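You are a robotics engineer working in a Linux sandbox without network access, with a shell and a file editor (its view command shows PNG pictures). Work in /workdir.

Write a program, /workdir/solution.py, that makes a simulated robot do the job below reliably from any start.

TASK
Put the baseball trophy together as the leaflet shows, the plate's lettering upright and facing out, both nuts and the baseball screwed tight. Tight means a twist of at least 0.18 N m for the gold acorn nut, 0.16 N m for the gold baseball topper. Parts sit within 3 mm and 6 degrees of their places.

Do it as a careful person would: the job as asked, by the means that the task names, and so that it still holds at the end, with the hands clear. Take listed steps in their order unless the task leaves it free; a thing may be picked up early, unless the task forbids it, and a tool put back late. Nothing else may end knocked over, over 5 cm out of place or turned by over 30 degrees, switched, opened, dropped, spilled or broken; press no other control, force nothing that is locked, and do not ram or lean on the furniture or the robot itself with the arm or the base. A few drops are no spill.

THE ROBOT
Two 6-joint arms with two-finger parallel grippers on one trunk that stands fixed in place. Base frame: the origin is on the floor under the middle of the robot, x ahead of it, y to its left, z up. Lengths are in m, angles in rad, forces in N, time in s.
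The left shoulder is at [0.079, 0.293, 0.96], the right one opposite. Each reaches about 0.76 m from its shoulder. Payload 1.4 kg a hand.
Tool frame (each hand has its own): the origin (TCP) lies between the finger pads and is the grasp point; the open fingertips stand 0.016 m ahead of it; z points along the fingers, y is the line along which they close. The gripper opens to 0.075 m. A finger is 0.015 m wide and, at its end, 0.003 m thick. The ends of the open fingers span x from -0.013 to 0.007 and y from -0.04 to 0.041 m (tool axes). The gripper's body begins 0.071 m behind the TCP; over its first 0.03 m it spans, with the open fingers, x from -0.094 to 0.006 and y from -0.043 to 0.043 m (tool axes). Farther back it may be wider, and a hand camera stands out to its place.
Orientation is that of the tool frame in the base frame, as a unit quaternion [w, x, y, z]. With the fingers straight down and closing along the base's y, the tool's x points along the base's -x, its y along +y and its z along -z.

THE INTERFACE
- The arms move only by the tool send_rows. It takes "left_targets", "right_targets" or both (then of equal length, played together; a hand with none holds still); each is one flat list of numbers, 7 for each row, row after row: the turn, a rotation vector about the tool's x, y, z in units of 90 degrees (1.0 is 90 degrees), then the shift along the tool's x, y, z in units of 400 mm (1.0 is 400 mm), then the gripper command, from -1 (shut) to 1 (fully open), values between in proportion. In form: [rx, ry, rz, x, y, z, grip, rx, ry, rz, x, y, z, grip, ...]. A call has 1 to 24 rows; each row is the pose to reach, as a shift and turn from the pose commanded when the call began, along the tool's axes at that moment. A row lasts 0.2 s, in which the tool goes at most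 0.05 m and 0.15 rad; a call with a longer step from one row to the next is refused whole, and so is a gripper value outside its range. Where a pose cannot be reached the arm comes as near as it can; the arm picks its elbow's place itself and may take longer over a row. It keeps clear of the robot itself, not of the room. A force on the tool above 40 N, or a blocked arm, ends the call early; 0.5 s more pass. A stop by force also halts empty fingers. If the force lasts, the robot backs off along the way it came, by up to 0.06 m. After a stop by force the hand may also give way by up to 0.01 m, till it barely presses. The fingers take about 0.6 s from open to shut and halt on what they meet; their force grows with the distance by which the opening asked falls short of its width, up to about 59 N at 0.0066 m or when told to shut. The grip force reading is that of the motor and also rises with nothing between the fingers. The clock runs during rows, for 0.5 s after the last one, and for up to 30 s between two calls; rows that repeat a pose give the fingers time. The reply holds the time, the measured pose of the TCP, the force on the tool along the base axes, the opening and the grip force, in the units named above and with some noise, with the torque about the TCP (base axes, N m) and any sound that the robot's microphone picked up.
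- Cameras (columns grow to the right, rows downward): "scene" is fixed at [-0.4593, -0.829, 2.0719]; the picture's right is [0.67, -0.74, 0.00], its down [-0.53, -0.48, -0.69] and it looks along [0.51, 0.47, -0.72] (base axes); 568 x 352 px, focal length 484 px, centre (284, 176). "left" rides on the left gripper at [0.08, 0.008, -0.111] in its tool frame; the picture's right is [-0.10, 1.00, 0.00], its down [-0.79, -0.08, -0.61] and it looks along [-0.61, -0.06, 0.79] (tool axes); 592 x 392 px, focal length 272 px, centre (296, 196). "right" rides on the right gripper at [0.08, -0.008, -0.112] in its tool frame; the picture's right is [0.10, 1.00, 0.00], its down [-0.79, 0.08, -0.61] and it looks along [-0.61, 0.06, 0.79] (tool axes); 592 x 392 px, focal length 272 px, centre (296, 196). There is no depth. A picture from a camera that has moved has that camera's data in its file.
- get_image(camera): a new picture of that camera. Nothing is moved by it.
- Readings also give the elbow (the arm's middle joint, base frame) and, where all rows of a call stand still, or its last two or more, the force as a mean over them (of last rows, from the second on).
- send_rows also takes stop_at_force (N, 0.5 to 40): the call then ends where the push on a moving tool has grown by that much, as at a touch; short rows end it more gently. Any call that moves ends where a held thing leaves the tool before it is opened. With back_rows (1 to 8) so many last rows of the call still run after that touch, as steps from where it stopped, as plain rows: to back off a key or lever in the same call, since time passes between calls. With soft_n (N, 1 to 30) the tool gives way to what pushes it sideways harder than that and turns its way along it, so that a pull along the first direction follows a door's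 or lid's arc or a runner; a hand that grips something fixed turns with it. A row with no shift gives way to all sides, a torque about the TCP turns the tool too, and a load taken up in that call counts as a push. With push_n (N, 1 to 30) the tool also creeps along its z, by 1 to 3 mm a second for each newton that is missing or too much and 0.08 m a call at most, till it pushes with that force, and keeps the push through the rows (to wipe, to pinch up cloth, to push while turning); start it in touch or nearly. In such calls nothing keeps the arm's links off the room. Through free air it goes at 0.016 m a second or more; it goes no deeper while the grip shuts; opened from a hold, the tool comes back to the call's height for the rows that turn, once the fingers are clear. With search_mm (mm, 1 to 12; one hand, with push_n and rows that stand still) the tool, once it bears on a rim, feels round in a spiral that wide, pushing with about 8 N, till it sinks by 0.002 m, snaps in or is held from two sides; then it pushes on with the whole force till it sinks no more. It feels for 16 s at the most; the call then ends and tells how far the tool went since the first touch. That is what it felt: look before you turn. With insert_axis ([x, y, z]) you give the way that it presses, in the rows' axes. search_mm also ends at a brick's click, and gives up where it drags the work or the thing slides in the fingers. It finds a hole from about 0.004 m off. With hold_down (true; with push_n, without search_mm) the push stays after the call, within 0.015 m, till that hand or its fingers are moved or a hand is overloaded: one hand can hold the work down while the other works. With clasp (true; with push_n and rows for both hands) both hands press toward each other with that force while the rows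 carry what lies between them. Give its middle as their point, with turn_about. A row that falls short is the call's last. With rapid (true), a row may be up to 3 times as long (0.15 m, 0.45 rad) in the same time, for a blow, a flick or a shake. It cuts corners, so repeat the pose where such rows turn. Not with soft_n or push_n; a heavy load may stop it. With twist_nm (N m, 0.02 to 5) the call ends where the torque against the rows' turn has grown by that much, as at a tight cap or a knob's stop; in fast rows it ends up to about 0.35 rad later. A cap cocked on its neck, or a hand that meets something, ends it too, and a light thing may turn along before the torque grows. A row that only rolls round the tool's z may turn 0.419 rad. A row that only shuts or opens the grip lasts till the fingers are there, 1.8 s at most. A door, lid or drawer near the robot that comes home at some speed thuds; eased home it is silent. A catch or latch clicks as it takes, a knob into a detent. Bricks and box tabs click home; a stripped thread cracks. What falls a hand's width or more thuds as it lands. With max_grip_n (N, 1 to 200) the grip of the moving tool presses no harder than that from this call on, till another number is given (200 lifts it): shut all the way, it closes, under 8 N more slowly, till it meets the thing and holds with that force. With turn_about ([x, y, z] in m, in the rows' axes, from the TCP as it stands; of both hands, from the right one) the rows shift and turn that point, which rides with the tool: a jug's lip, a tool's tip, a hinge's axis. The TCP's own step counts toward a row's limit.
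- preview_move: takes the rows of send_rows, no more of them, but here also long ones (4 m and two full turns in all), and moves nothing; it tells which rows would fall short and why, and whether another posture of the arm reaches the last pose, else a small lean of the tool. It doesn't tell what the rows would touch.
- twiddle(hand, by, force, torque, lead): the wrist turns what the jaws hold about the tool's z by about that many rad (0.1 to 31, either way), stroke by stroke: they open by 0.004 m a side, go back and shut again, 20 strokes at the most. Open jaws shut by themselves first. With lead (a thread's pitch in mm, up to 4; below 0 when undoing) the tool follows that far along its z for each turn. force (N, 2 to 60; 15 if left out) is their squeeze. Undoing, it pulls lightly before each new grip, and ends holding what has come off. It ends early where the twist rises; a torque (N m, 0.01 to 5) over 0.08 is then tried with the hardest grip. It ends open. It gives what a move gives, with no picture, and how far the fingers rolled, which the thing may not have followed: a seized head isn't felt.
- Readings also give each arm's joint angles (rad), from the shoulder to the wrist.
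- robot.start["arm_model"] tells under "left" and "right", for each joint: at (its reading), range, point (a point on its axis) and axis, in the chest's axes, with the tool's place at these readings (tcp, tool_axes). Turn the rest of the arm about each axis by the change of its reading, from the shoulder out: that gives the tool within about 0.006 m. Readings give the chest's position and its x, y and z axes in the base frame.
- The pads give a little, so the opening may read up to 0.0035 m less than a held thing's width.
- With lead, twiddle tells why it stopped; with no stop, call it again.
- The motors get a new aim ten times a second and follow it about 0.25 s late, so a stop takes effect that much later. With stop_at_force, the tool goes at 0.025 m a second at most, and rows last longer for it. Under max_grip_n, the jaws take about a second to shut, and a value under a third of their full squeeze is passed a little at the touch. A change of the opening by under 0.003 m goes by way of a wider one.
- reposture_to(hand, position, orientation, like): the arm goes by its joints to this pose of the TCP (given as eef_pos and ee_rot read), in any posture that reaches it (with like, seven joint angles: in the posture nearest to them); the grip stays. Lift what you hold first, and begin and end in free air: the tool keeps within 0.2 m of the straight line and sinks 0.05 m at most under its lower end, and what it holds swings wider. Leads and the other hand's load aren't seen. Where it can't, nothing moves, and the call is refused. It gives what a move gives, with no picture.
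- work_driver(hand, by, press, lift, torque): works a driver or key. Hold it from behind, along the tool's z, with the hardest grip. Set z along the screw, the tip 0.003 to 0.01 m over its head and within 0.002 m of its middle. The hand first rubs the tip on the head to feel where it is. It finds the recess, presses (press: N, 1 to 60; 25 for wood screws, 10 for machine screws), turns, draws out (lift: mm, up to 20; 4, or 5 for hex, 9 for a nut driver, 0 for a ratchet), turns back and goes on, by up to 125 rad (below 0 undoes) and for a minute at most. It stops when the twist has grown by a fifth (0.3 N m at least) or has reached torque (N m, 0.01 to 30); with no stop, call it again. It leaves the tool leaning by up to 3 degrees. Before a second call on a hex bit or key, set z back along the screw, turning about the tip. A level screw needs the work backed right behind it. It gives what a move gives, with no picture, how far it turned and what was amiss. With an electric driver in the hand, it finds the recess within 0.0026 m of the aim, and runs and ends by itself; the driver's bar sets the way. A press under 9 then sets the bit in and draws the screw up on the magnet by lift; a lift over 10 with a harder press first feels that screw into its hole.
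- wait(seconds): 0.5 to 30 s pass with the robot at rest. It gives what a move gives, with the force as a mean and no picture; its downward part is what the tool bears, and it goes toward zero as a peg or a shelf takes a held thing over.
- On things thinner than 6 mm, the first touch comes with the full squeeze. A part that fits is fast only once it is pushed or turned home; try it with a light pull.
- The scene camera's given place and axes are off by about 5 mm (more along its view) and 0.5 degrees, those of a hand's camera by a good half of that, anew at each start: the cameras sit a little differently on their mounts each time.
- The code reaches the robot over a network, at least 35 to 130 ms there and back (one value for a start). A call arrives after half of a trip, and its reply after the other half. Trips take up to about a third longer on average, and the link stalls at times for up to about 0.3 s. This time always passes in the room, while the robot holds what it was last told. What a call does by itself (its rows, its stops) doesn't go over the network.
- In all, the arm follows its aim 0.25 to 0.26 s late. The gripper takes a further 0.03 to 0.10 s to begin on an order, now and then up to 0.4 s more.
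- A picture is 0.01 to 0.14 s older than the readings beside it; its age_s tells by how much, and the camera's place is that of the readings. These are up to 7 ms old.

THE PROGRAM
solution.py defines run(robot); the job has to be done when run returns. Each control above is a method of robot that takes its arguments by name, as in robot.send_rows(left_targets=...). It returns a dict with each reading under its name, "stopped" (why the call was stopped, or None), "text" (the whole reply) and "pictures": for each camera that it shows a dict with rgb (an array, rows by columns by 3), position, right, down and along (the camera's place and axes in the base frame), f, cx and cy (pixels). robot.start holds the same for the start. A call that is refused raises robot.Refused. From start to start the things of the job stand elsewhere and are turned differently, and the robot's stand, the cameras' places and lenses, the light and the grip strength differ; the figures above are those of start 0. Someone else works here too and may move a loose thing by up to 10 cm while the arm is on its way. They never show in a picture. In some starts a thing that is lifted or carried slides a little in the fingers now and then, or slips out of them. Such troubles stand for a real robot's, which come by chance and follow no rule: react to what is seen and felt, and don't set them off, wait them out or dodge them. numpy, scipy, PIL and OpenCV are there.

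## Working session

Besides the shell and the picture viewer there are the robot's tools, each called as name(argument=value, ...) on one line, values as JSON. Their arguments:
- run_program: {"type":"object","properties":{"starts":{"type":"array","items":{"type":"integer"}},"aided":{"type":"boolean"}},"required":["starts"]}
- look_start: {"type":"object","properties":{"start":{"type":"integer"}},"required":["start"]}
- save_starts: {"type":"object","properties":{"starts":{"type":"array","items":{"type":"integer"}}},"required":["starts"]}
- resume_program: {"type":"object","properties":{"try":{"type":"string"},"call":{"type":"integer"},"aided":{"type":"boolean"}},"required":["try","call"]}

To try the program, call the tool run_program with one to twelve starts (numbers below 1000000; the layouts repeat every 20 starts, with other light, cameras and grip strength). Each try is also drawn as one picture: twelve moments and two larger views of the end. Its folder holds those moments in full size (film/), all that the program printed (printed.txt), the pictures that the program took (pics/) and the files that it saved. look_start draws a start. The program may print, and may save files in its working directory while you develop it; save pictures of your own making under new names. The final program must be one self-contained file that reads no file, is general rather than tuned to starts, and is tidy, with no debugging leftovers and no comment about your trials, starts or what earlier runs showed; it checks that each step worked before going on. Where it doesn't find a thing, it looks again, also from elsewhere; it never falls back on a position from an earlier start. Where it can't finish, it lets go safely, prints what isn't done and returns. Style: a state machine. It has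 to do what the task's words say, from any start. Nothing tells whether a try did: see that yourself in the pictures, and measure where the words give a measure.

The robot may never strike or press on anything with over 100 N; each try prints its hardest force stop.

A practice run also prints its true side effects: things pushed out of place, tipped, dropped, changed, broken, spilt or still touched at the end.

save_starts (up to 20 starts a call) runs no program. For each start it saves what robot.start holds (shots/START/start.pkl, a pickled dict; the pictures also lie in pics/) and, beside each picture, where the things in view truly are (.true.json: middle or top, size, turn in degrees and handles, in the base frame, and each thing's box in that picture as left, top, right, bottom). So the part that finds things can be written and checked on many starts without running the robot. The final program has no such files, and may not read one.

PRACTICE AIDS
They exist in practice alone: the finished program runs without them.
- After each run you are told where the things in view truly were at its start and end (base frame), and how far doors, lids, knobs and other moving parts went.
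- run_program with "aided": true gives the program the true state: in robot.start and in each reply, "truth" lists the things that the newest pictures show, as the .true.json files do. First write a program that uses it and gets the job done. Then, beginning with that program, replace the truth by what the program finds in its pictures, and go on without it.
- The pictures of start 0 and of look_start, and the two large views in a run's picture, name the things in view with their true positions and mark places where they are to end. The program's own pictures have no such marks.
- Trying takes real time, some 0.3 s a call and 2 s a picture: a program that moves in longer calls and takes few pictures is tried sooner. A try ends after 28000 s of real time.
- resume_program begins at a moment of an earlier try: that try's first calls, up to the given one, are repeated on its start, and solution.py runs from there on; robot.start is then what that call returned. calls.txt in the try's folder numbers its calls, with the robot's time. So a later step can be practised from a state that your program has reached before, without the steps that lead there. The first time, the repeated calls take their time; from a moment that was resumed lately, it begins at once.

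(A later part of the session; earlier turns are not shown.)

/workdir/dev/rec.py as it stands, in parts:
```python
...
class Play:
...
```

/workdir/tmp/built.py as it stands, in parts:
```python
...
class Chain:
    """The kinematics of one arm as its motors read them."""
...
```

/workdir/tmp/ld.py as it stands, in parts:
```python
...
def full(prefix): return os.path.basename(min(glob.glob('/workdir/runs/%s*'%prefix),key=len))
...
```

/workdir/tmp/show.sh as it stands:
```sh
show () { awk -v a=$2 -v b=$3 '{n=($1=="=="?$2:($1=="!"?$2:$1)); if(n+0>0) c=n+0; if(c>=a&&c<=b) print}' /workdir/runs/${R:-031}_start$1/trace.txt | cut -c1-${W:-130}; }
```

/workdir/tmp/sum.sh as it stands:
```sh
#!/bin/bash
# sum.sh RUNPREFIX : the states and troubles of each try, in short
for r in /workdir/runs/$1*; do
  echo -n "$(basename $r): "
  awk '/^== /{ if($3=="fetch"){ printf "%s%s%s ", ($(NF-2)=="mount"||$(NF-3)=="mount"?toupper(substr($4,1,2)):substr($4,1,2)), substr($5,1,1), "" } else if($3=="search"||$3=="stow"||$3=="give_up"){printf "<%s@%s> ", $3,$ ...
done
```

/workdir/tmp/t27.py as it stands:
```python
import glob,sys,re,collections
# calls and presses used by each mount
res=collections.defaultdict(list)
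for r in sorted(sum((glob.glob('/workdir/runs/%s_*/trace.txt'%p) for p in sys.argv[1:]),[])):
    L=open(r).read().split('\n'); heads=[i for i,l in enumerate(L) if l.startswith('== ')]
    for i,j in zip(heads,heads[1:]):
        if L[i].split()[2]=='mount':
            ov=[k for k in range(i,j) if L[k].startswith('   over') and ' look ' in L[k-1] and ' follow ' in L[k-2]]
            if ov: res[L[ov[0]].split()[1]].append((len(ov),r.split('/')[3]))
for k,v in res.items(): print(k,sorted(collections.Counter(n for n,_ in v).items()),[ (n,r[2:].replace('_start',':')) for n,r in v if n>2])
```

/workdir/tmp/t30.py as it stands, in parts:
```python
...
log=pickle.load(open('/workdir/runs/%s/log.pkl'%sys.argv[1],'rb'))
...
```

run_program(starts=[43,48,49,55,56,57,58,59,42,44,45,46], aided=true)

```text
start 43: the program ran to its end; ended at 1674 s after 844 calls; force stops 0; side effects: none; picture: runs/038_start43/film.png
truly, at the start (base frame, m): lettered plate middle [0.471, 0.112, 0.744], turned -85.0 degrees; gold foot ring middle [0.632, 0.106, 0.728], turned 60.0 degrees; red column middle [0.431, -0.005, 0.762], turned -175.0 degrees; gold foot ring middle [0.485, -0.258, 0.728], turned 58.0 degrees; red column middle [0.436, -0.311, 0.762], turned -30.0 degrees; marble top slab middle [0.532, -0.466, 0.733], turned 86.0 degrees; gold acorn nut middle [0.596, 0.228, 0.74], turned -159.0 degrees; gold acorn nut middle [0.383, -0.204, 0.74], turned 95.0 degrees; gold baseball topper middle [0.447, 0.243, 0.763], turned -135.0 degrees; slotted block middle [0.471, 0.112, 0.726], turned -85.0 degrees
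truly, at the end (base frame, m): lettered plate middle [0.349, -0.182, 0.766], turned -96.0 degrees; gold foot ring middle [0.381, -0.247, 0.752], turned 7.0 degrees; gold foot ring middle [0.394, -0.124, 0.752], turned 65.0 degrees; red column middle [0.394, -0.124, 0.802], turned -24.0 degrees; marble top slab middle [0.387, -0.186, 0.858], turned 84.0 degrees; gold acorn nut middle [0.381, -0.248, 0.877], turned 121.0 degrees; gold acorn nut middle [0.395, -0.124, 0.877], turned 63.0 degrees; gold baseball topper middle [0.387, -0.186, 0.9], turned -156.0 degrees; marble trophy base middle [0.378, -0.185, 0.796], turned -96.0 degrees
844 follow r err [-2.1  1.8  0.5] [ 0.1 -0.2  0. ] trim [0 0 0 0 0 0] F [ 1. -1.  0.]
The trophy is together.

start 48: the program ran to its end; ended at 1364 s after 621 calls; force stops 0; side effects: none; picture: runs/038_start48/film.png
truly, at the start (base frame, m): lettered plate middle [0.523, 0.175, 0.744], turned -99.0 degrees; gold foot ring middle [0.599, 0.087, 0.728], turned 80.0 degrees; red column middle [0.702, 0.078, 0.762], turned -112.0 degrees; gold foot ring middle [0.622, -0.299, 0.728], turned 32.0 degrees; red column middle [0.515, -0.424, 0.762], turned 3.0 degrees; marble top slab middle [0.427, -0.329, 0.733], turned 64.0 degrees; gold acorn nut middle [0.414, 0.162, 0.74], turned -139.0 degrees; gold acorn nut middle [0.446, -0.477, 0.74], turned 162.0 degrees; gold baseball topper middle [0.407, -0.048, 0.763], turned 71.0 degrees; slotted block middle [0.523, 0.175, 0.726], turned -99.0 degrees; marble trophy base middle [0.575, -0.092, 0.796], turned -93.0 degrees
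truly, at the end (base frame, m): lettered plate middle [0.351, -0.184, 0.766], turned -93.0 degrees; gold foot ring middle [0.387, -0.249, 0.752], turned 3.0 degrees; red column middle [0.387, -0.249, 0.802], turned -174.0 degrees; gold foot ring middle [0.394, -0.125, 0.752], turned 58.0 degrees; red column middle [0.394, -0.124, 0.802], turned 60.0 degrees; marble top slab middle [0.391, -0.186, 0.858], turned 87.0 degrees; gold acorn nut middle [0.387, -0.248, 0.877], turned 148.0 degrees; gold baseball topper middle [0.391, -0.186, 0.9], turned 23.0 degrees; marble trophy base middle [0.381, -0.186, 0.796], turned -93.0 degrees
621 follow r err [-2.  -0.1 -0.3] [0.1 0.3 0.1] trim [0 0 0 0 0 0] F [ 2. -1.  1.]
The trophy is together.

start 49: the program ran to its end; ended at 1459 s after 687 calls; force stops 0; side effects: none; picture: runs/038_start49/film.png
truly, at the start (base frame, m): lettered plate middle [0.473, 0.212, 0.744], turned -125.0 degrees; gold foot ring middle [0.518, 0.109, 0.728], turned 38.0 degrees; red column middle [0.665, 0.196, 0.762], turned 8.0 degrees; gold foot ring middle [0.483, -0.181, 0.728], turned 47.0 degrees; red column middle [0.391, -0.121, 0.762], turned -72.0 degrees; marble top slab middle [0.489, -0.419, 0.733], turned -80.0 degrees; gold acorn nut middle [0.585, 0.379, 0.74], turned 9.0 degrees; gold acorn nut middle [0.576, -0.315, 0.74], turned -91.0 degrees; gold baseball topper middle [0.45, 0.078, 0.763], turned 49.0 degrees; slotted block middle [0.473, 0.212, 0.726], turned -125.0 degrees; marble trophy base middle [0.575, -0.021, 0.796], turned -93.0 degrees
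truly, at the end (base frame, m): lettered plate middle [0.397, -0.225, 0.766], turned -113.0 degrees; gold foot ring middle [0.409, -0.298, 0.752], turned -15.0 degrees; red column middle [0.409, -0.299, 0.802], turned -67.0 degrees; gold foot ring middle [0.458, -0.184, 0.752], turned 7.0 degrees; red column middle [0.457, -0.184, 0.802], turned -113.0 degrees; marble top slab middle [0.433, -0.24, 0.858], turned -113.0 degrees; gold baseball topper middle [0.433, -0.24, 0.9], turned -37.0 degrees; marble trophy base middle [0.424, -0.237, 0.796], turned -113.0 degrees
687 follow r err [-3.9 -4.4 -1.5] [-0.1  0.4 -0.5] trim [0 0 0 0 0 0] F [-3.  3. -3.]
The trophy is together.

start 55: the program ran to its end; ended at 1344 s after 632 calls; force stops 0; side effects: none; picture: runs/038_start55/film.png
truly, at the start (base frame, m): lettered plate middle [0.421, 0.002, 0.744], turned -62.0 degrees; gold foot ring middle [0.544, 0.002, 0.728], turned 17.0 degrees; red column middle [0.363, 0.086, 0.762], turned -25.0 degrees; gold foot ring middle [0.404, -0.28, 0.728], turned 32.0 degrees; red column middle [0.497, -0.526, 0.762], turned 23.0 degrees; marble top slab middle [0.363, -0.435, 0.733], turned 109.0 degrees; gold acorn nut middle [0.518, 0.255, 0.74], turned 21.0 degrees; gold acorn nut middle [0.45, -0.581, 0.74], turned -162.0 degrees; gold baseball topper middle [0.317, -0.023, 0.763], turned 115.0 degrees; marble trophy base middle [0.504, -0.162, 0.796], turned -93.0 degrees; slotted block middle [0.421, 0.002, 0.726], turned -62.0 degrees
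truly, at the end (base frame, m): lettered plate middle [0.318, -0.164, 0.766], turned -96.0 degrees; gold foot ring middle [0.351, -0.229, 0.752], turned -25.0 degrees; red column middle [0.351, -0.229, 0.802], turned -150.0 degrees; gold foot ring middle [0.362, -0.106, 0.752], turned 55.0 degrees; red column middle [0.362, -0.106, 0.802], turned 3.0 degrees; marble top slab middle [0.357, -0.167, 0.858], turned 85.0 degrees; gold acorn nut middle [0.352, -0.23, 0.877], turned -41.0 degrees; gold acorn nut middle [0.363, -0.106, 0.877], turned -162.0 degrees; gold baseball topper middle [0.357, -0.167, 0.9], turned 61.0 degrees; folded grey jeans middle [0.55, 0.607, 0.76], turned -92.0 degrees; folded grey jeans middle [0.558, 0.608, 0.733], turned -95.0 degrees
632 follow r err [ 1.2 -2.1 -0.4] [ 0.2 -0.4 -0.1] trim [0 0 0 0 0 0] F [ 1. -1.  1.]
The trophy is together.

start 56: the program ran to its end; ended at 1237 s after 557 calls; force stops 0; side effects: none; picture: runs/038_start56/film.png
truly, at the start (base frame, m): lettered plate middle [0.286, -0.038, 0.744], turned -67.0 degrees; gold foot ring middle [0.383, 0.056, 0.728], turned 62.0 degrees; red column middle [0.5, -0.027, 0.762], turned 62.0 degrees; gold foot ring middle [0.46, -0.351, 0.728], turned 31.0 degrees; red column middle [0.331, -0.389, 0.762], turned -89.0 degrees; marble top slab middle [0.412, -0.507, 0.733], turned -95.0 degrees; gold acorn nut middle [0.554, 0.052, 0.74], turned 52.0 degrees; gold acorn nut middle [0.302, -0.296, 0.74], turned -144.0 degrees; gold baseball topper middle [0.498, 0.228, 0.763], turned -95.0 degrees; slotted block middle [0.286, -0.038, 0.726], turned -67.0 degrees; marble trophy base middle [0.433, -0.162, 0.796], turned -93.0 degrees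; leaflet middle [0.713, -0.184, 0.853], turned -95.0 degrees
truly, at the end (base frame, m): lettered plate middle [0.339, -0.199, 0.766], turned -85.0 degrees; gold foot ring middle [0.384, -0.258, 0.752], turned 82.0 degrees; red column middle [0.384, -0.258, 0.802], turned 140.0 degrees; gold foot ring middle [0.374, -0.134, 0.752], turned 52.0 degrees; red column middle [0.375, -0.133, 0.802], turned -70.0 degrees; marble top slab middle [0.379, -0.195, 0.858], turned -85.0 degrees; gold acorn nut middle [0.385, -0.258, 0.877], turned -42.0 degrees; gold acorn nut middle [0.375, -0.134, 0.877], turned -99.0 degrees; gold baseball topper middle [0.379, -0.195, 0.9], turned -164.0 degrees; folded grey jeans middle [0.48, 0.607, 0.76], turned -92.0 degrees; marble trophy base middle [0.37, -0.197, 0.796], turned -85.0 degrees
557 follow r err [-1.9 -1.9 -2.2] [ 0.4  0.1 -0.3] trim [0 0 0 0 0 0] F [-1.  2. -1.]
The trophy is together.

start 57: the program ran to its end; ended at 962 s after 519 calls; force stops 1, the hardest at 40 N; side effects: none; picture: runs/038_start57/film.png
truly, at the start (base frame, m): lettered plate middle [0.446, -0.048, 0.744], turned -63.0 degrees; gold foot ring middle [0.558, -0.02, 0.728], turned 47.0 degrees; red column middle [0.522, 0.107, 0.762], turned -49.0 degrees; gold foot ring middle [0.527, -0.403, 0.728], turned 62.0 degrees; red column middle [0.615, -0.46, 0.762], turned 98.0 degrees; marble top slab middle [0.416, -0.479, 0.733], turned 51.0 degrees; gold acorn nut middle [0.491, 0.052, 0.74], turned 115.0 degrees; gold acorn nut middle [0.709, -0.659, 0.74], turned 83.0 degrees; gold baseball topper middle [0.41, -0.182, 0.763], turned 134.0 degrees; folded grey jeans middle [0.621, 0.537, 0.76], turned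 -92.0 degrees; folded grey jeans middle [0.629, 0.537, 0.733], turned -95.0 degrees
truly, at the end (base frame, m): lettered plate middle [0.371, -0.264, 0.766], turned -93.0 degrees; gold foot ring middle [0.408, -0.328, 0.752], turned -8.0 degrees; red column middle [0.407, -0.327, 0.802], turned -108.0 degrees; gold foot ring middle [0.414, -0.204, 0.752], turned 12.0 degrees; red column middle [0.414, -0.204, 0.802], turned 105.0 degrees; marble top slab middle [0.41, -0.265, 0.858], turned 87.0 degrees; gold acorn nut middle [0.414, -0.204, 0.877], turned 58.0 degrees; gold acorn nut middle [0.709, -0.659, 0.74], turned 83.0 degrees; gold baseball topper middle [0.354, -0.648, 0.763], turned 74.0 degrees; marble trophy base middle [0.401, -0.266, 0.796], turned -93.0 degrees
519 follow r err [-1.6  1.9  3.5] [ 0.3 -0.2 -0.2] trim [0 0 0 0 0 0] F [ 3. -2.  1.]
Not done: nut, topper

start 58: the program ran to its end; ended at 1378 s after 645 calls; force stops 0; side effects: none; picture: runs/038_start58/film.png
truly, at the start (base frame, m): lettered plate middle [0.421, 0.109, 0.744], turned -104.0 degrees; gold foot ring middle [0.608, 0.022, 0.728], turned 16.0 degrees; red column middle [0.726, 0.16, 0.762], turned 92.0 degrees; gold foot ring middle [0.511, -0.301, 0.728], turned 64.0 degrees; red column middle [0.558, -0.354, 0.762], turned 150.0 degrees; marble top slab middle [0.398, -0.398, 0.733], turned -61.0 degrees; gold acorn nut middle [0.489, 0.181, 0.74], turned 143.0 degrees; gold acorn nut middle [0.596, -0.472, 0.74], turned 127.0 degrees; gold baseball topper middle [0.509, 0.286, 0.763], turned -45.0 degrees; slotted block middle [0.421, 0.109, 0.726], turned -104.0 degrees
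truly, at the end (base frame, m): lettered plate middle [0.335, -0.184, 0.766], turned -94.0 degrees; gold foot ring middle [0.371, -0.248, 0.752], turned -63.0 degrees; red column middle [0.37, -0.248, 0.802], turned 12.0 degrees; gold foot ring middle [0.378, -0.123, 0.752], turned -3.0 degrees; red column middle [0.378, -0.124, 0.802], turned -112.0 degrees; marble top slab middle [0.374, -0.185, 0.858], turned -93.0 degrees; gold acorn nut middle [0.371, -0.248, 0.877], turned 68.0 degrees; gold acorn nut middle [0.378, -0.124, 0.877], turned 130.0 degrees; gold baseball topper middle [0.374, -0.185, 0.9], turned -63.0 degrees; folded grey jeans middle [0.586, 0.643, 0.76], turned -92.0 degrees; marble trophy base middle [0.365, -0.185, 0.796], turned -94.0 degrees; folded grey jeans middle [0.594, 0.644, 0.733], turned -95.0 degrees
645 follow r err [ 2.4 -1.6 -0.2] [-0.1 -0.1 -0.1] trim [0 0 0 0 0 0] F [ 1. -1.  2.]
The trophy is together.

start 59: the program ran to its end; ended at 1406 s after 650 calls; force stops 0; side effects: none; picture: runs/038_start59/film.png
truly, at the start (base frame, m): lettered plate middle [0.428, 0.035, 0.744], turned -111.0 degrees; gold foot ring middle [0.525, 0.085, 0.728], turned 28.0 degrees; red column middle [0.373, -0.11, 0.762], turned 147.0 degrees; gold foot ring middle [0.458, -0.289, 0.728], turned 49.0 degrees; red column middle [0.642, -0.384, 0.762], turned 17.0 degrees; marble top slab middle [0.573, -0.432, 0.733], turned -42.0 degrees; gold acorn nut middle [0.621, 0.078, 0.74], turned 96.0 degrees; gold acorn nut middle [0.457, -0.448, 0.74], turned 152.0 degrees; gold baseball topper middle [0.556, 0.167, 0.763], turned -32.0 degrees; slotted block middle [0.428, 0.035, 0.726], turned -111.0 degrees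; marble trophy base middle [0.539, -0.127, 0.796], turned -93.0 degrees
truly, at the end (base frame, m): lettered plate middle [0.329, -0.162, 0.766], turned -93.0 degrees; gold foot ring middle [0.365, -0.225, 0.752], turned -20.0 degrees; red column middle [0.371, -0.102, 0.802], turned 113.0 degrees; gold foot ring middle [0.372, -0.102, 0.752], turned 56.0 degrees; red column middle [0.365, -0.225, 0.802], turned 14.0 degrees; marble top slab middle [0.368, -0.164, 0.858], turned 87.0 degrees; gold acorn nut middle [0.365, -0.226, 0.877], turned -75.0 degrees; gold acorn nut middle [0.372, -0.102, 0.877], turned 151.0 degrees; gold baseball topper middle [0.368, -0.164, 0.9], turned -96.0 degrees; folded grey jeans middle [0.586, 0.643, 0.76], turned -92.0 degrees
650 follow r err [0.  0.2 2.3] [-0.  -0.4  0.1] trim [0 0 0 0 0 0] F [ 2. -2.  1.]
The trophy is together.

start 42: the program ran to its end; ended at 1489 s after 727 calls; force stops 0; side effects: none; picture: runs/038_start42/film.png
truly, at the start (base frame, m): lettered plate middle [0.395, 0.182, 0.744], turned -93.0 degrees; gold foot ring middle [0.55, 0.197, 0.728], turned 13.0 degrees; red column middle [0.609, 0.155, 0.762], turned 140.0 degrees; gold foot ring middle [0.544, -0.179, 0.728], turned 35.0 degrees; red column middle [0.411, -0.41, 0.762], turned 146.0 degrees; marble top slab middle [0.479, -0.308, 0.733], turned -47.0 degrees; gold acorn nut middle [0.41, 0.305, 0.74], turned -108.0 degrees; gold acorn nut middle [0.375, -0.147, 0.74], turned 104.0 degrees; gold baseball topper middle [0.418, 0.418, 0.763], turned -67.0 degrees; slotted block middle [0.395, 0.182, 0.726], turned -93.0 degrees; marble trophy base middle [0.504, -0.021, 0.796], turned -93.0 degrees
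truly, at the end (base frame, m): lettered plate middle [0.313, 0.013, 0.766], turned -100.0 degrees; gold foot ring middle [0.364, 0.067, 0.752], turned -102.0 degrees; red column middle [0.363, 0.067, 0.802], turned 128.0 degrees; gold foot ring middle [0.341, -0.056, 0.752], turned -51.0 degrees; red column middle [0.341, -0.056, 0.802], turned 166.0 degrees; marble top slab middle [0.352, 0.005, 0.858], turned 80.0 degrees; gold acorn nut middle [0.364, 0.066, 0.877], turned -161.0 degrees; gold acorn nut middle [0.341, -0.056, 0.877], turned 112.0 degrees; gold baseball topper middle [0.352, 0.005, 0.9], turned -106.0 degrees; folded grey jeans middle [0.55, 0.749, 0.76], turned -92.0 degrees
727 follow l err [ 0.6 -1.7 -0.6] [-0.2 -0.   0.1] trim [0 0 0 0 0 0] F [3. 1. 2.]
The trophy is together.

start 44: the program ran to its end; ended at 1328 s after 616 calls; force stops 0; side effects: none; picture: runs/038_start44/film.png
truly, at the start (base frame, m): lettered plate middle [0.444, 0.198, 0.744], turned -109.0 degrees; gold foot ring middle [0.625, 0.123, 0.728], turned 15.0 degrees; red column middle [0.505, 0.387, 0.762], turned -172.0 degrees; gold foot ring middle [0.508, -0.28, 0.728], turned 22.0 degrees; red column middle [0.433, -0.165, 0.762], turned 106.0 degrees; marble top slab middle [0.428, -0.444, 0.733], turned 28.0 degrees; gold acorn nut middle [0.468, 0.065, 0.74], turned -103.0 degrees; gold acorn nut middle [0.615, -0.241, 0.74], turned 86.0 degrees; gold baseball topper middle [0.653, 0.277, 0.763], turned -91.0 degrees; slotted block middle [0.444, 0.198, 0.726], turned -109.0 degrees; marble trophy base middle [0.539, -0.056, 0.796], turned -93.0 degrees
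truly, at the end (base frame, m): lettered plate middle [0.327, -0.202, 0.766], turned -97.0 degrees; gold foot ring middle [0.358, -0.268, 0.752], turned -7.0 degrees; gold foot ring middle [0.374, -0.144, 0.752], turned 15.0 degrees; red column middle [0.374, -0.145, 0.802], turned 85.0 degrees; marble top slab middle [0.366, -0.206, 0.858], turned 83.0 degrees; gold acorn nut middle [0.374, -0.145, 0.877], turned -58.0 degrees; gold baseball topper middle [0.366, -0.206, 0.9], turned 158.0 degrees; marble trophy base middle [0.357, -0.205, 0.796], turned -97.0 degrees
616 follow r err [-0.3 -0.2 -2. ] [ 0.2  0.1 -0.1] trim [0 0 0 0 0 0] F [-2.  3. -2.]
The trophy is together.

start 45: the program ran to its end; ended at 1231 s after 588 calls; force stops 0; side effects: none; picture: runs/038_start45/film.png
truly, at the start (base frame, m): lettered plate middle [0.437, 0.12, 0.744], turned -113.0 degrees; gold foot ring middle [0.627, 0.099, 0.728], turned 66.0 degrees; red column middle [0.394, 0.033, 0.762], turned -94.0 degrees; gold foot ring middle [0.435, -0.231, 0.728], turned 61.0 degrees; red column middle [0.427, -0.421, 0.762], turned -115.0 degrees; marble top slab middle [0.336, -0.317, 0.733], turned 98.0 degrees; gold acorn nut middle [0.568, 0.049, 0.74], turned 107.0 degrees; gold acorn nut middle [0.55, -0.321, 0.74], turned -44.0 degrees; gold baseball topper middle [0.488, 0.237, 0.763], turned 100.0 degrees; marble trophy base middle [0.504, -0.092, 0.796], turned -93.0 degrees; slotted block middle [0.437, 0.12, 0.726], turned -113.0 degrees
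truly, at the end (base frame, m): lettered plate middle [0.3, -0.093, 0.766], turned -98.0 degrees; gold foot ring middle [0.332, -0.16, 0.752], turned -62.0 degrees; red column middle [0.331, -0.16, 0.802], turned -177.0 degrees; gold foot ring middle [0.347, -0.037, 0.752], turned 67.0 degrees; red column middle [0.346, -0.036, 0.802], turned -92.0 degrees; marble top slab middle [0.339, -0.097, 0.858], turned 84.0 degrees; gold acorn nut middle [0.332, -0.16, 0.877], turned 26.0 degrees; gold acorn nut middle [0.347, -0.037, 0.877], turned -119.0 degrees; gold baseball topper middle [0.339, -0.097, 0.9], turned 62.0 degrees; folded grey jeans middle [0.55, 0.678, 0.76], turned -92.0 degrees; folded grey jeans middle [0.558, 0.679, 0.733], turned -95.0 degrees
588 follow r err [-0.4  0.8  2. ] [-0.   0.2  0. ] trim [0 0 0 0 0 0] F [ 2. -2.  2.]
The trophy is together.

start 46: the program ran to its end; ended at 1334 s after 623 calls; force stops 0; side effects: none; picture: runs/038_start46/film.png
truly, at the start (base frame, m): lettered plate middle [0.376, 0.044, 0.744], turned -105.0 degrees; gold foot ring middle [0.438, -0.021, 0.728], turned 51.0 degrees; red column middle [0.358, -0.124, 0.762], turned 50.0 degrees; gold foot ring middle [0.401, -0.376, 0.728], turned 16.0 degrees; red column middle [0.636, -0.521, 0.762], turned 116.0 degrees; marble top slab middle [0.303, -0.478, 0.733], turned -106.0 degrees; gold acorn nut middle [0.543, 0.156, 0.74], turned -82.0 degrees; gold acorn nut middle [0.467, -0.544, 0.74], turned -157.0 degrees; gold baseball topper middle [0.586, 0.073, 0.763], turned -118.0 degrees; slotted block middle [0.376, 0.044, 0.726], turned -105.0 degrees; marble trophy base middle [0.468, -0.198, 0.796], turned -93.0 degrees
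truly, at the end (base frame, m): lettered plate middle [0.316, -0.16, 0.766], turned -93.0 degrees; gold foot ring middle [0.352, -0.224, 0.752], turned 33.0 degrees; red column middle [0.361, -0.099, 0.802], turned 16.0 degrees; gold foot ring middle [0.36, -0.1, 0.752], turned 12.0 degrees; red column middle [0.351, -0.223, 0.802], turned 129.0 degrees; marble top slab middle [0.356, -0.162, 0.858], turned -94.0 degrees; gold acorn nut middle [0.352, -0.224, 0.877], turned 134.0 degrees; gold acorn nut middle [0.361, -0.1, 0.877], turned -180.0 degrees; gold baseball topper middle [0.356, -0.162, 0.9], turned -139.0 degrees; folded grey jeans middle [0.515, 0.572, 0.76], turned -92.0 degrees; folded grey jeans middle [0.523, 0.573, 0.733], turned -95.0 degrees
623 follow r err [0.1 0.8 1. ] [-0.1 -0.1 -0.4] trim [0 0 0 0 0 0] F [ 2. -2.  2.]
The trophy is together.
```

```bash
cd /workdir/tmp; bash sum.sh 038; python t27.py 038
```

```text
038_start42: bar PLr RIl RIr col COl COr slr sll <search@369> sll NUl NUr tol 
038_start43: nur <search@46> rir bar PLr 
    !!93: the plate is not where it should be
    <search@97> PLr <search@284> RIr ril RIr COr COr SLr NUr nul NUr tol TOr 
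038_start44: cor bar pll RIr ril RIr COr col COr slr NUr nur NUr tol tor 
038_start45: bar plr RIr ril RIr COr COr slr NUr nur NUr tor tor 
038_start46: cor bar PLl rir RIr cor cor COr SLr nur nul NUr tor TOr 
038_start48: slr tor bar PLl rir RIr ril RIr COr col COr SLr NUr nul NUr TOr 
038_start49: rir bar PLr RIr ril RIr COr col COr SLr NUr nul NUr tol TOr 
038_start55: rir bar PLl rir rir RIr cor COr SLr nur nul NUr TOr 
038_start56: bal pll RIr 
    !!88: the ring is not where it should be
    <search@92> RIr RIr COr COr slr NUr nul NUr tol tor 
038_start57: tor bar PLr rir rir RIr cor cor col COr SLr nur 
    !!367: the right arm was held up
    <search@373> nur nur 
    !!505: the nut is out of reach
    <search@506> 
    !!507: the nut is out of reach
    <search@508> 
    !!509: the nut is out of reach
    <search@510> 
    !!511: the nut is out of reach
    <search@512> 
    !!513: the nut is out of reach
    <search@514> 
    !!515: the nut is out of reach
    <search@516> 
    !!517: the nut is out of reach
    <give_up@517> Not done: nut, topper

038_start58: bar PLl RIr ril RIr COr col COr SLr nur NUr nul NUr tol TOr 
038_start59: cor bar PLl rir rir RIr cor cor COr SLr nur nul NUr tor TOr 
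plate [(1, 5), (2, 2), (3, 2), (4, 1), (6, 1), (9, 1)] [(6, '8:42'), (9, '8:43'), (4, '8:55'), (3, '8:57'), (3, '8:59')]
ring [(1, 24)] []
column [(1, 24)] []
slab [(1, 11), (2, 1)] []
nut [(1, 23)] []
topper [(1, 11)] []
```

```bash
cd /workdir/tmp; source show.sh; W=150 R=038 show 57 355 378; echo; W=150 R=038 show 56 78 100; echo;  W=150 R=038 show 43 84 100
```

```text
357 settle r err [-0.3 -0.5  3.3] [-0.  -0.6  0.1] trim [ -3 -11 -12  18   1   1] F [-0.  0. -1.]
358 look r ba0.85 bl1.00 pl0.57 co0.76 co0.58 ri0.84 nu0.97 ri0.88 nu0.83 sl0.86 | held [-1.5  0.2 27.8] [-0.2 -0.2 87. ]
360 settle r err [ 0.3  0.1 -0.7] [-0.1  0.4 -0.1] trim [ -1  -8 -16  18  -1   1] F [-0. -1. -2.]
361 look r ba0.85 bl0.99 pl0.53 co0.71 co0.54 ri0.82 nu0.97 ri0.80 nu0.83 sl0.87 | held [-1.5  0.2 28.1] [ 0.2  0.5 87. ]
   over slab [ 0.7 -0.  31.2] lean 0.5
362 follow r err [-0.6  1.8 -0.3] [-0.1  0.4  0.3] trim [ -1  -8 -16  18  -1   1] F [ 0. -0. -1.]
363 look r ba0.89 bl0.99 pl0.58 co0.67 ri0.90 nu0.97 ri0.88 nu0.86 sl0.97 | held [-1.6  0.2 27.9] [ 0.8  1.  87.3]
   over slab [-0.2  1.  18.8] lean 1.2
   over slab [-0.2  1.  18.8] lean 1.2
364 follow r err [-0.3  1.7  2.1] [-0.1  0.3  0.3] trim [ -1  -8 -16  18  -1   1] F [ 2. -1.  1.]
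== 364 release
365 grip gap 29.6 0.1
366 follow r err [-1.4  0.9  0.2] [0.1 0.2 0.1] trim [0 0 0 0 0 0] F [-0. -0. -2.]
== 366 confirm
367 look r ba0.84 bl0.95 pl0.55 ri0.91 nu0.97 ri0.96 nu0.80 sl0.96 
   over slab [-0.3  0.6 -1. ] lean 2.1
== 367 choose
== 367 fetch nut right [0.49 0.06] tilt 0 mount [ 0.42 -0.2 ]
369 follow r err [ 0.7 -1.1 -4.3] [ 0.1  0.1 -0. ] trim [0 0 0 0 0 0] F [-8. -7. -0.]
370 look r ba0.89 bl0.70 nu0.90 
  ! 371 send_rows stopped in row 5 (right hand): the force on the tool passed its limit at 40 N (the readings are from after the stop); the commanded 
Trouble: the right arm was held up
== 372 recover
373 grip gap 69.6 0.1
== 373 search
374 look r ba0.79 bl0.59 nu0.93 
== 374 choose
== 374 fetch nut right [0.5  0.06] tilt 25 ferry [ 0.42 -0.44]
375 follow r err [-1.6  0.1 -2.6] [-0.2  0.6  0.2] trim [0 0 0 0 0 0] F [ 6.  5. -0.]
376 look r nu0.89 
377 follow r err [-3.9 -2.9 -7.9] [-0.7  0.7  0. ] trim [0 0 0 0 0 0] F [3. 2. 0.]
378 look r nu0.87 

78 follow l err [-2.9 -1.7  0.9] [-0.1  0.2  0.2] trim [0 0 0 0 0 0] F [3. 2. 1.]
81 follow r err [-0.4  0.4 -2.1] [-0.2  0.3  0.1] trim [0 0 0 0 0 0] F [-0. -0.  1.]
82 look r ba0.76 bl0.94 pl0.46 nu0.83 ri1.00 
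   over plate [-0.3  0.5 -0.3] lean 0.5
83 follow r err [-2.   0.7 -1.4] [ 0.1  0.6 -0.1] trim [0 0 0 0 0 0] F [-2. -3. -1.]
84 look r ba0.84 bl1.00 ri0.93 
   over plate [-0.3  0.4 -0.2] lean 0.5
85 follow r err [-0.5  0.4 -2.3] [-0.2  0.4 -0.2] trim [0 0 0 0 0 0] F [0. 0. 1.]
86 look r ba0.80 co0.91 nu0.97 ri0.77 sl1.00 
   over plate [-0.3  0.4 -0.2] lean 0.5
87 follow r err [-0.4  0.8  0.4] [-0.  -0.1  0. ] trim [0 0 0 0 0 0] F [3. 0. 0.]
88 look r ba0.97 pl0.83 co1.00 nu0.97 ri0.91 sl1.00 
   over plate [-0.5  1.2  0.9] lean 1.8
== 88 choose
== 88 fetch ring right [ 0.46 -0.35] tilt 0 mount [ 0.37 -0.13]
90 follow r err [-1.4 -0.4 -1.1] [ 0.4 -0.1 -0.1] trim [0 0 0 0 0 0] F [0. 0. 1.]
91 look r ba0.67 ri0.00 sl0.88 ri0.93 
Trouble: the ring is not where it should be
== 91 recover
92 grip gap 74.9 0.0
== 92 search
93 look r ba0.66 sl0.82 ri0.98 
== 93 choose
== 93 fetch ring right [ 0.52 -0.33] tilt 0 mount [ 0.37 -0.13]
94 follow r err [-0.   0.9 -0.3] [0.5 0.1 0.1] trim [0 0 0 0 0 0] F [-6.  0. -0.]
95 look r sl0.90 ri0.98 
96 follow r err [-0.3  1.3 -0.3] [0.4 0.2 0.2] trim [0 0 0 0 0 0] F [2. 0. 1.]
97 look r sl0.91 ri1.00 
100 settle r err [-2.5 -0.1 -2. ] [-0.3  0.2  0.1] trim [  1   3 -11   5   1   3] F [-2.  1.  0.]

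84 follow r err [-1.2  0.7 -0. ] [ 0.3  0.3 -0.3] trim [  2  17  28 133  20   2] F [6. 4. 0.]
85 look r ba0.73 | held [-11.8 -28.6  46.2] [  0.7  -0.8 -94.1]
86 follow r err [-0.7  0.4 -0.4] [ 0.3  0.1 -0.1] trim [  2  17  28 132  24  -1] F [7. 6. 0.]
87 look r ba0.73 | held [-11.5 -28.7  46. ] [  1.   -1.  -93.9]
88 follow r err [-0.6 -0.4  0.2] [ 0.4  0.1 -0.4] trim [  3  17  26 133  27  -1] F [ 7.  3. -1.]
89 look r ba0.72 | held [-11.4 -28.7  45.8] [  1.   -1.1 -94.3]
91 grip gap 31.8 0.1
92 follow r err [-0.8  2.8  0.9] [-0.1 -0.   0.4] trim [0 0 0 0 0 0] F [-1.  0. -2.]
93 look r ba0.93 
== 93 choose
== 93 fetch plate right [0.48 0.12] tilt 30 mount [ 0.35 -0.18]
95 follow r err [-1.2  1.5  1.3] [ 0.4 -0.1  0. ] trim [0 0 0 0 0 0] F [-0. -1.  1.]
96 look r bl0.99 pl0.21 to0.93 ri1.00 nu0.93 
Trouble: the plate is not where it should be
== 96 recover
97 grip gap 46.7 0.0
== 97 search
98 look r bl0.97 pl0.33 to0.91 ri1.00 nu0.93 
== 98 choose
== 98 fetch plate right [0.48 0.12] tilt 42 mount [ 0.35 -0.18]
99 follow r err [ 0.2 -2.  -1. ] [-0.2  0.4 -0.1] trim [0 0 0 0 0 0] F [7. 6. 1.]
100 look r bl0.97 pl0.62 to0.80 nu0.96 
```

```bash
cd /workdir/tmp; cat ld.py t30.py pics.py; python - <<'E'
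from ld import *
bot=Play(full('038_start57'))
st=bot.start
for s in ('left','right'): print(s,Chain(st,s).points[0], Chain(st,s).range.round(2).tolist(), np.abs(Chain(st,s).links))
for n in range(368,374):
    e=bot.log[n]; r=e[2]
    print(n,e[0],{k:r[k] for k in r if k.startswith('right') or k=='stopped'})
E
```

```text
import sys,os,glob; sys.path.insert(0,'/workdir/dev')
from tracing import *
def full(prefix): return os.path.basename(min(glob.glob('/workdir/runs/%s*'%prefix),key=len))
def load(prefix,n=None):
    run=full(prefix)
    if n is None: n=max(int(f.split('_')[-1][:-4]) for f in glob.glob('/workdir/runs/%s/ck_*.pkl'%run))
    bot=Play(run); return restore(bot,run,n)
def states(prefix,lo=0,hi=10**9):
    """Yields (bot, job) at each checkpoint of a run, the bot set to replay from there."""
    run=full(prefix)
    ns=sorted(int(f.split('_')[-1][:-4]) for f in glob.glob('/workdir/runs/%s/ck_*.pkl'%run)); bot=Play(run)
    for n,nxt in zip(ns,ns[1:]+[10**9]):
        if nxt>lo and n<=hi:
            job=restore(bot,run,n); bot.n0=ns[0]; bot.k=n-ns[0]; bot.stop=min(nxt,hi); yield bot,job
def replay(bot,job):
    import contextlib
    with contextlib.redirect_stdout(open(os.devnull,'w')):
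        try:
            while job.state: job.advance()
        except (End,Trouble) as e: return e
def centre(T):
    p=apply(T.pose(),CORNERS[T.kind]); return (p.min(0)+p.max(0))/2
def report(prefix,n=None):
    job=load(prefix,n); run=full(prefix); bot=Play(run); seen={}
    first=min(int(f.split('_')[-1][:-4]) for f in glob.glob('/workdir/runs/%s/ck_*.pkl'%run))
    for T in job.world.things:
        print(T.kind,np.round(centre(T),3),'yaw %.0f lean %.0f'%(heading(T.pose())/DEG,lean(T.pose())/DEG),getattr(T.parent,'kind',getattr(T.parent,'side','')),'doubted'*bool(T.doubted))
    return job
import sys; sys.path.insert(0,'/workdir/dev')
from rec import *
log=pickle.load(open('/workdir/runs/%s/log.pkl'%sys.argv[1],'rb'))
for i,(n,a,r) in enumerate(log):
    if i>=int(sys.argv[2]) and i<=int(sys.argv[3]) and n!='get_image' and 'right_moment' in r:
        s='right'
        print(i,n[:5],np.round(r[s+'_eef_pos'],4),'q6 %.3f'%r[s+'_joint angles'][-1],'M',np.round(r[s+'_moment'],2),'F',np.round(r[s+'_force']),'gap %.1f'%(r[s+'_finger_gap']*1000),r[s+'_gripper_force'],r['stopped'] or '')
from ld import *
# pics.py RUN calls [cols]: the raw pictures of these calls, turned upright
bot=Play(full(sys.argv[1])); first=min(int(f.split('_')[-1][:-4]) for f in glob.glob('/workdir/runs/%s/ck_*.pkl'%full(sys.argv[1]))); ims=[]
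for c in sys.argv[2].split(','):
    r=unpack(bot.log[int(c)-first][2]); ims.append(np.ascontiguousarray(list(r['pictures'].values())[0]['rgb'][::-1,::-1]))
sheet(ims,int(sys.argv[3]) if sys.argv[3:] else 3,'/workdir/tmp/b.png')
left [0.06 0.3  0.92] [[-2.58, 3.02], [-1.54, 2.06], [0.03, 3.05], [-1.54, 1.54], [0.03, 3.11], [-2.06, 2.06]] [0.26 0.25 0.07]
right [ 0.06 -0.3   0.92] [[-2.58, 3.02], [-1.54, 2.06], [0.03, 3.05], [-1.54, 1.54], [0.03, 3.11], [-2.06, 2.06]] [0.26 0.25 0.07]
368 send_rows {'stopped': None, 'right_eef_pos': [0.4711, 0.0566, 0.858], 'right_ee_rot': [0.015, 0.606, 0.794, 0.04], 'right_force': [-8.4, -6.5, -1.0], 'right_moment': [-0.02, 0.01, 0.03], 'right_finger_gap': 0.0498, 'right_gripper_force': 0.0, 'right_joint angles': [0.641, 1.093, 0.0, 0.658, 1.306, 1.578, 1.944], 'right_elbow': [0.2629, -0.1469, 1.0794], "right joints allow a turn about the tool's z of": [0.0, -0.175]}
369 send_rows {'stopped': None, 'right_eef_pos': [0.4862, 0.069, 0.7941], 'right_ee_rot': [0.016, 0.606, 0.794, 0.041], 'right_force': [-7.5, -6.8, -0.2], 'right_mean force': [-7.58, -6.03, -0.38], 'right_moment': [-0.02, -0.08, 0.05], 'right_finger_gap': 0.0498, 'right_gripper_force': 0.0, 'right_joint angles': [0.644, 1.283, 0.0, 0.538, 1.234, 1.578, 1.946], 'right_elbow': [0.2806, -0.1375, 1.0345], "right joints allow a turn about the tool's z of": [0.0, 0.0]}
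370 get_image {'stopped': None}
371 send_rows {'stopped': 'stopped in row 5 (right hand): the force on the tool passed its limit at 40 N (the readings are from after the stop); the commanded pose is now the measured one', 'right_eef_pos': [0.4967, 0.0712, 0.7754], 'right_ee_rot': [0.02, 0.606, 0.793, 0.052], 'right_force': [6.7, 5.0, -0.4], 'right_moment': [-0.03, 0.08, -0.04], 'right_finger_gap': 0.0498, 'right_gripper_force': 0.2, 'right_joint angles': [0.635, 1.347, 0.0, 0.487, 1.197, 1.581, 1.941], 'right_elbow': [0.2835, -0.1355, 1.0186], "right joints allow a turn about the tool's z of": [0.0, 0.0]}
372 reposture_to {'stopped': None, 'right_eef_pos': [0.4952, 0.0707, 0.7686], 'right_ee_rot': [0.018, 0.606, 0.794, 0.047], 'right_force': [-0.1, 0.3, -0.4], 'right_moment': [-0.03, -0.02, -0.01], 'right_finger_gap': 0.0498, 'right_gripper_force': 0.0, 'right_joint angles': [0.635, 1.36, 0.0, 0.487, 1.194, 1.58, 1.941], 'right_elbow': [0.2842, -0.1355, 1.0146]}
373 send_rows {'stopped': None, 'right_eef_pos': [0.4948, 0.0709, 0.7701], 'right_ee_rot': [0.018, 0.606, 0.794, 0.047], 'right_force': [4.8, 3.5, -0.3], 'right_mean force': [0.28, 0.11, -0.57], 'right_moment': [-0.02, 0.02, 0.01], 'right_finger_gap': 0.0696, 'right_gripper_force': 0.1, 'right_joint angles': [0.637, 1.361, 0.0, 0.478, 1.203, 1.58, 1.941], 'right_elbow': [0.2842, -0.1355, 1.0146], "right joints allow a turn about the tool's z of": [0.0, 0.0]}
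```

View /workdir/runs/038_start57/film.png

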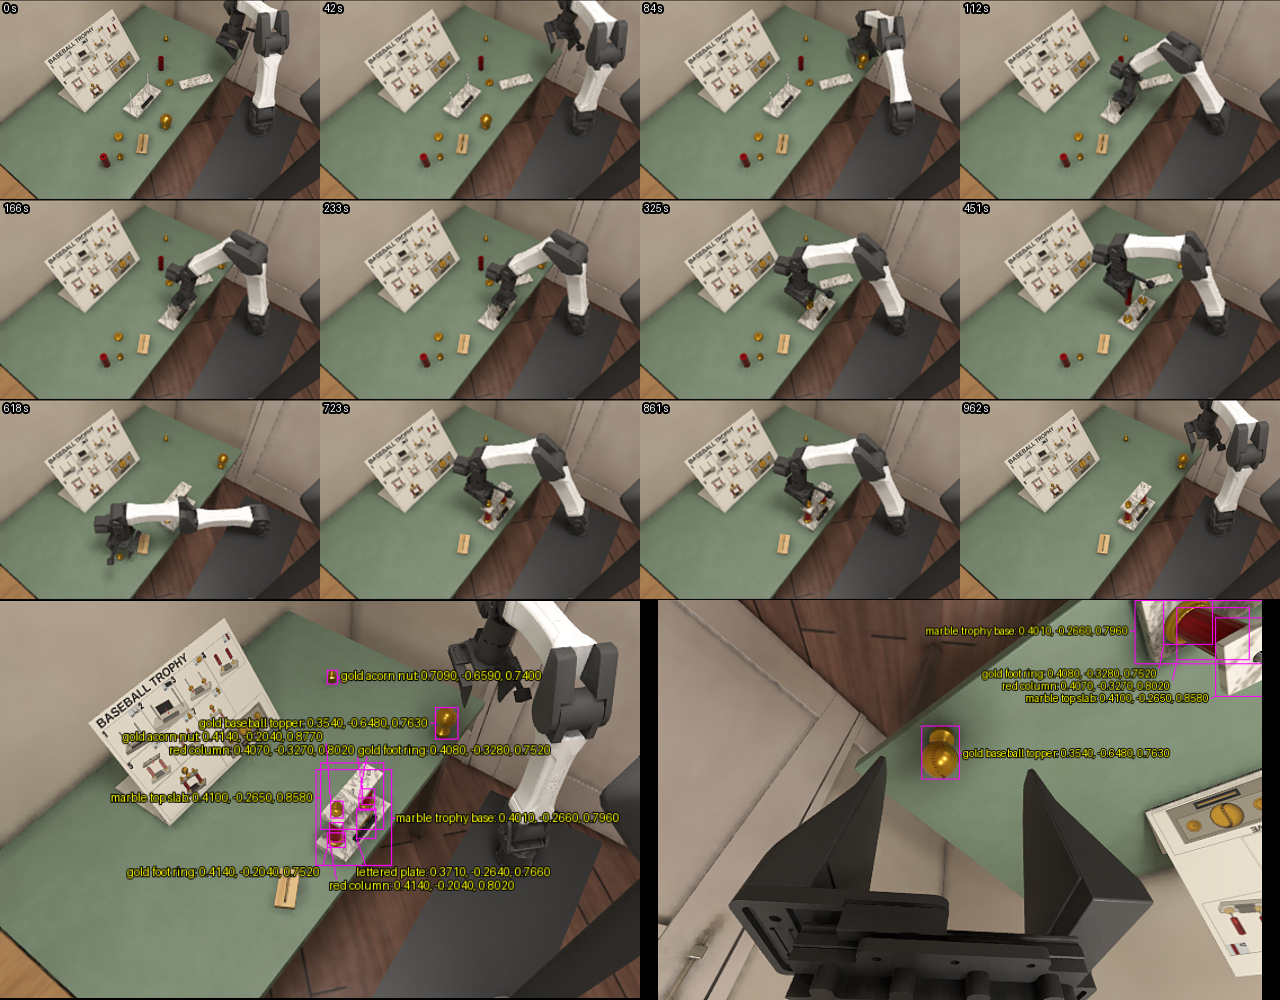

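```bash
cd /workdir/tmp; bash sum.sh 031 | grep -A12 start22 | head -20; grep -n "Trouble" ../runs/031_start22/trace.txt; source show.sh; grep -n "^== .* fetch slab" ../runs/031_start22/trace.txt
```

```text
031_start22: bar PLr 
    !!60: the plate does not go on
    <search@223> RIl RIr col COl COr slr sll 
    !!472: the slab is not where it should be
    <search@477> slr <search@497> sll 
    !!512: the left arm was held up
    <search@515> sll SLl NUl NUr 
    !!709: the fingers missed the nut
    <search@717> 
    !!719: the right arm was held up
    <search@743> tol 
    !!849: the topper is not where it should be
    <search@898> 
187:Trouble: the plate does not go on
442:Trouble: the slab is not where it should be
486:Trouble: the left arm was held up
722:Trouble: the fingers missed the nut
761:Trouble: the right arm was held up
969:Trouble: the topper is not where it should be
419:== 454 fetch slab right [ 0.49 -0.31] tilt 0 ferry [ 0.4  -0.26]
438:== 472 fetch slab left [ 0.4  -0.26] tilt 40 ferry [0.5 0.3]
448:== 478 fetch slab right [ 0.39 -0.34] tilt 0 ferry [ 0.4  -0.26]
473:== 501 fetch slab left [ 0.4  -0.26] tilt 46 ferry [0.5 0.3]
496:== 520 fetch slab left [ 0.39 -0.25] tilt 40 ferry [0.5 0.3]
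516:== 541 fetch slab left [0.49 0.3 ] tilt 0 mount [0.35 0.  ]
```

```bash
cd /workdir/tmp; sed -n 419,500p ../runs/031_start22/trace.txt | cut -c1-140; python - <<'E'
from ld import *
bot=Play('031_start22')
print([ (n,[ (t['centre'],t['tilt']) for t in bot.log[n][2].get('truth',[]) if 'slab' in t['name']]) for n in range(455,520) if bot.log[n][0]=='get_image'])
E
```

```text
== 454 fetch slab right [ 0.49 -0.31] tilt 0 ferry [ 0.4  -0.26]
455 follow r err [ 0.5  0.7 -1.3] [-0.3 -0.  -0.1] trim [0 0 0 0 0 0] F [ 1. -0.  2.]
456 look r sl0.94 
457 follow r err [ 0.2  1.7 -0.6] [0.1 0.1 0.1] trim [0 0 0 0 0 0] F [ 0. -1.  1.]
458 look r sl0.96 
461 settle r err [-2.   2.1 -0.7] [-0.   0.2  0.3] trim [-9 -1 -3  2  1 -5] F [ 2. -1.  2.]
462 follow r err [-2.   2.6  2.2] [-0.1  0.5  0.2] trim [-9 -1 -3  2  1 -5] F [-4.  1.  2.]
463 grip gap 4.9 54.4
464 follow r err [-3.6  1.5 -8.7] [0.1 1.  0.1] trim [-9 -1 -3  2  1 -5] F [-0. -1. -4.]
465 look r sl0.59 | held [-1.9  0.1 28.2] [  1.    0.2 133.6]
== 465 ferry
466 follow r err [-3.5  1.4 -5.3] [ 0.2  0.7 -0. ] trim [0 0 0 0 0 0] F [ 4.  0. -4.]
467 look r ba0.40 ri0.98 sl0.63 co0.96 nu0.90 | held [-2.   0.1 28.3] [  1.2  -0.2 180. ]
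468 follow r err [-2.   2.6 -5.8] [0.4 0.6 0.6] trim [0 0 0 0 0 0] F [ 0.  0. -1.]
469 follow r err [-1.4  3.1  7.1] [0.5 0.5 0.8] trim [ -3 -10   0   5   6   4] F [-2. -1.  5.]
470 grip gap 29.7 0.0
471 follow r err [-1.1  1.3 -0.6] [0.1 0.2 0.1] trim [0 0 0 0 0 0] F [ 0. -0. -1.]
472 look r ba0.51 bl0.96 ri0.98 sl0.66 co0.89 nu1.00 
== 472 choose
== 472 fetch slab left [ 0.4  -0.26] tilt 40 ferry [0.5 0.3]
473 follow r err [2.1 0.2 0. ] [-0.4  0.4 -0.3] trim [0 0 0 0 0 0] F [ 1.  0. -1.]
475 follow l err [-6.6 -1.3 -9.3] [0.8 0.5 0.1] trim [0 0 0 0 0 0] F [-3.  4.  1.]
476 look l sl0.00 sl0.97 
Trouble: the slab is not where it should be
== 476 recover
477 grip gap 50.4 0.0
== 477 search
478 look l sl0.94 
== 478 choose
== 478 fetch slab right [ 0.39 -0.34] tilt 0 ferry [ 0.4  -0.26]
480 follow l err [-1.9  0.7  1.5] [ 0.2  0.4 -0.3] trim [0 0 0 0 0 0] F [3. 2. 2.]
481 follow r err [-2.2 -1.1 -1.4] [0.3 0.3 0.1] trim [0 0 0 0 0 0] F [-0. -0.  2.]
482 look r nu1.00 sl0.98 
483 follow r err [-2.3 -1.4 -1.5] [ 0.   0.4 -0. ] trim [0 0 0 0 0 0] F [-0. -1.  2.]
484 look r sl0.97 
486 settle r err [ 0.5 -0.7  0.6] [ 0.  -0.2 -0.3] trim [-1 -3  1 -3  0  1] F [0. 1. 2.]
487 follow r err [-1.6  1.4  0.3] [-0.2  0.2 -0.2] trim [-1 -3  1 -3  0  1] F [-1. -0.  2.]
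488 grip gap 4.7 53.8
489 follow r err [-1.3  1.  -6. ] [-0.3  0.1  0.1] trim [-1 -3  1 -3  0  1] F [-0.  0. -4.]
490 look r nu0.96 sl1.00 | held [-1.1  0.  29.7] [-0.1  0.3  0.2]
== 490 ferry
491 follow r err [-0.9  1.4 -5.3] [0.3 0.5 0.2] trim [0 0 0 0 0 0] F [-4. -1. -3.]
492 look r ba0.00 nu0.88 sl1.00 | held [-1.1 -0.  29.9] [0.1 0.6 0.1]
493 follow r err [-3.1  3.  -5.6] [0.2 0.7 0.3] trim [0 0 0 0 0 0] F [ 1. -2. -0.]
494 follow r err [-0.8  3.3  1.8] [0.2 0.1 0.3] trim [-4 -9 -1  3  3 -1] F [2. 0. 2.]
495 grip gap 29.8 0.0
496 follow r err [ 0.   0.6 -0.3] [ 0.1  0.2 -0.1] trim [0 0 0 0 0 0] F [ 0. -1. -3.]
497 look r ba0.00 nu0.85 sl1.00 
== 497 choose
== 497 search
498 look r ba0.00 nu0.85 sl0.99 
500 follow r err [ 0.7 -0.2  0.7] [-0.1  0.3  0.2] trim [0 0 0 0 0 0] F [ 0. -0. -1.]
501 look r ba0.84 bl0.79 ri0.89 co0.83 co0.70 ri0.88 nu1.00 
== 501 choose
== 501 fetch slab left [ 0.4  -0.26] tilt 46 ferry [0.5 0.3]
502 follow r err [0.5 2.5 0.5] [-0.  -0.1  0.1] trim [0 0 0 0 0 0] F [ 2. -2.  2.]
504 follow l err [-2.6  0.5 -0.2] [ 0.1 -0.2  0.2] trim [0 0 0 0 0 0] F [ 1. -1.  1.]
505 look l sl0.88 
506 follow l err [-5.1  0.3 -0.9] [ 0.4  0.1 -0.1] trim [0 0 0 0 0 0] F [-0.  2.  2.]
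507 look l nu0.51 sl0.67 
508 settle l err [-0.5 -0.1  1.6] [-0.1  0.   0.2] trim [0 0 0 0 0 0] F [-3.  6.  2.]
509 follow l err [-0.5  0.5  1.2] [0.1 0.1 0.1] trim [0 0 0 0 0 0] F [-2.  4.  2.]
510 grip gap 4.8 53.9
511 follow l err [ -7.   10.6 -23. ] [ 3.3  1.3 -0.1] trim [0 0 0 0 0 0] F [-0. -0. -3.]
512 look l nu0.68 sl0.63 | held [15.5  0.1 23.7] [ 3.4  1.1 -0.5]
== 512 ferry
  ! 513 send_rows stopped in row 8 (left hand): the held thing left the tool; the commanded pose is now the measured one {}
Trouble: the left arm was held up
== 514 recover
   over slab [  56.8 -248.9   25.3] lean 0.8
515 grip gap 30.1 0.1
== 515 search
516 look l  
518 follow l err [ 1.1 -2.1  0.8] [ 0.  -0.1 -0.2] trim [0 0 0 0 0 0] F [2. 1. 2.]
519 follow r err [-3.9  7.7 -5.9] [0.5 1.3 0.9] trim [0 0 0 0 0 0] F [-4. -1. -1.]
520 look r ba0.21 co0.95 co0.76 nu0.97 sl0.84 
== 520 choose
== 520 fetch slab left [ 0.39 -0.25] tilt 40 ferry [0.5 0.3]
521 follow r err [ 0.9  0.6 -1.6] [-0.3  0.8  0.5] trim [0 0 0 0 0 0] F [ 2. -2.  0.]
523 follow l err [-1.9 -2.6  0.3] [0.1 0.1 0.1] trim [0 0 0 0 0 0] F [ 1. -1.  2.]
524 look l sl0.90 
525 follow l err [-4.1 -2.7  1.4] [ 0.1  0.3 -0.1] trim [0 0 0 0 0 0] F [-1. -0.  1.]
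[(456, [([0.479, -0.308, 0.733], 0)]), (458, [([0.479, -0.308, 0.733], 0)]), (465, [([0.479, -0.307, 0.757], 0)]), (467, [([0.389, -0.257, 0.756], 1)]), (472, [([0.39, -0.257, 0.733], 0)]), (476, [([0.384, -0.338, 0.733], 0)]), (478, [([0.384, -0.338, 0.733], 0)]), (482, [([0.384, -0.338, 0.733], 0)]), (484, [([0.384, -0.338, 0.733], 0)]), (490, [([0.385, -0.338, 0.762], 0)]), (492, [([0.393, -0.258, 0.759], 0)]), (497, [([0.392, -0.257, 0.733], 0)]), (498, [([0.392, -0.257, 0.733], 0)]), (501, [([0.392, -0.257, 0.733], 0)]), (505, [([0.392, -0.257, 0.733], 0)]), (507, [([0.392, -0.257, 0.733], 0)]), (512, [([0.383, -0.247, 0.743], 4)]), (516, [([0.38, -0.246, 0.733], 0)])]
```

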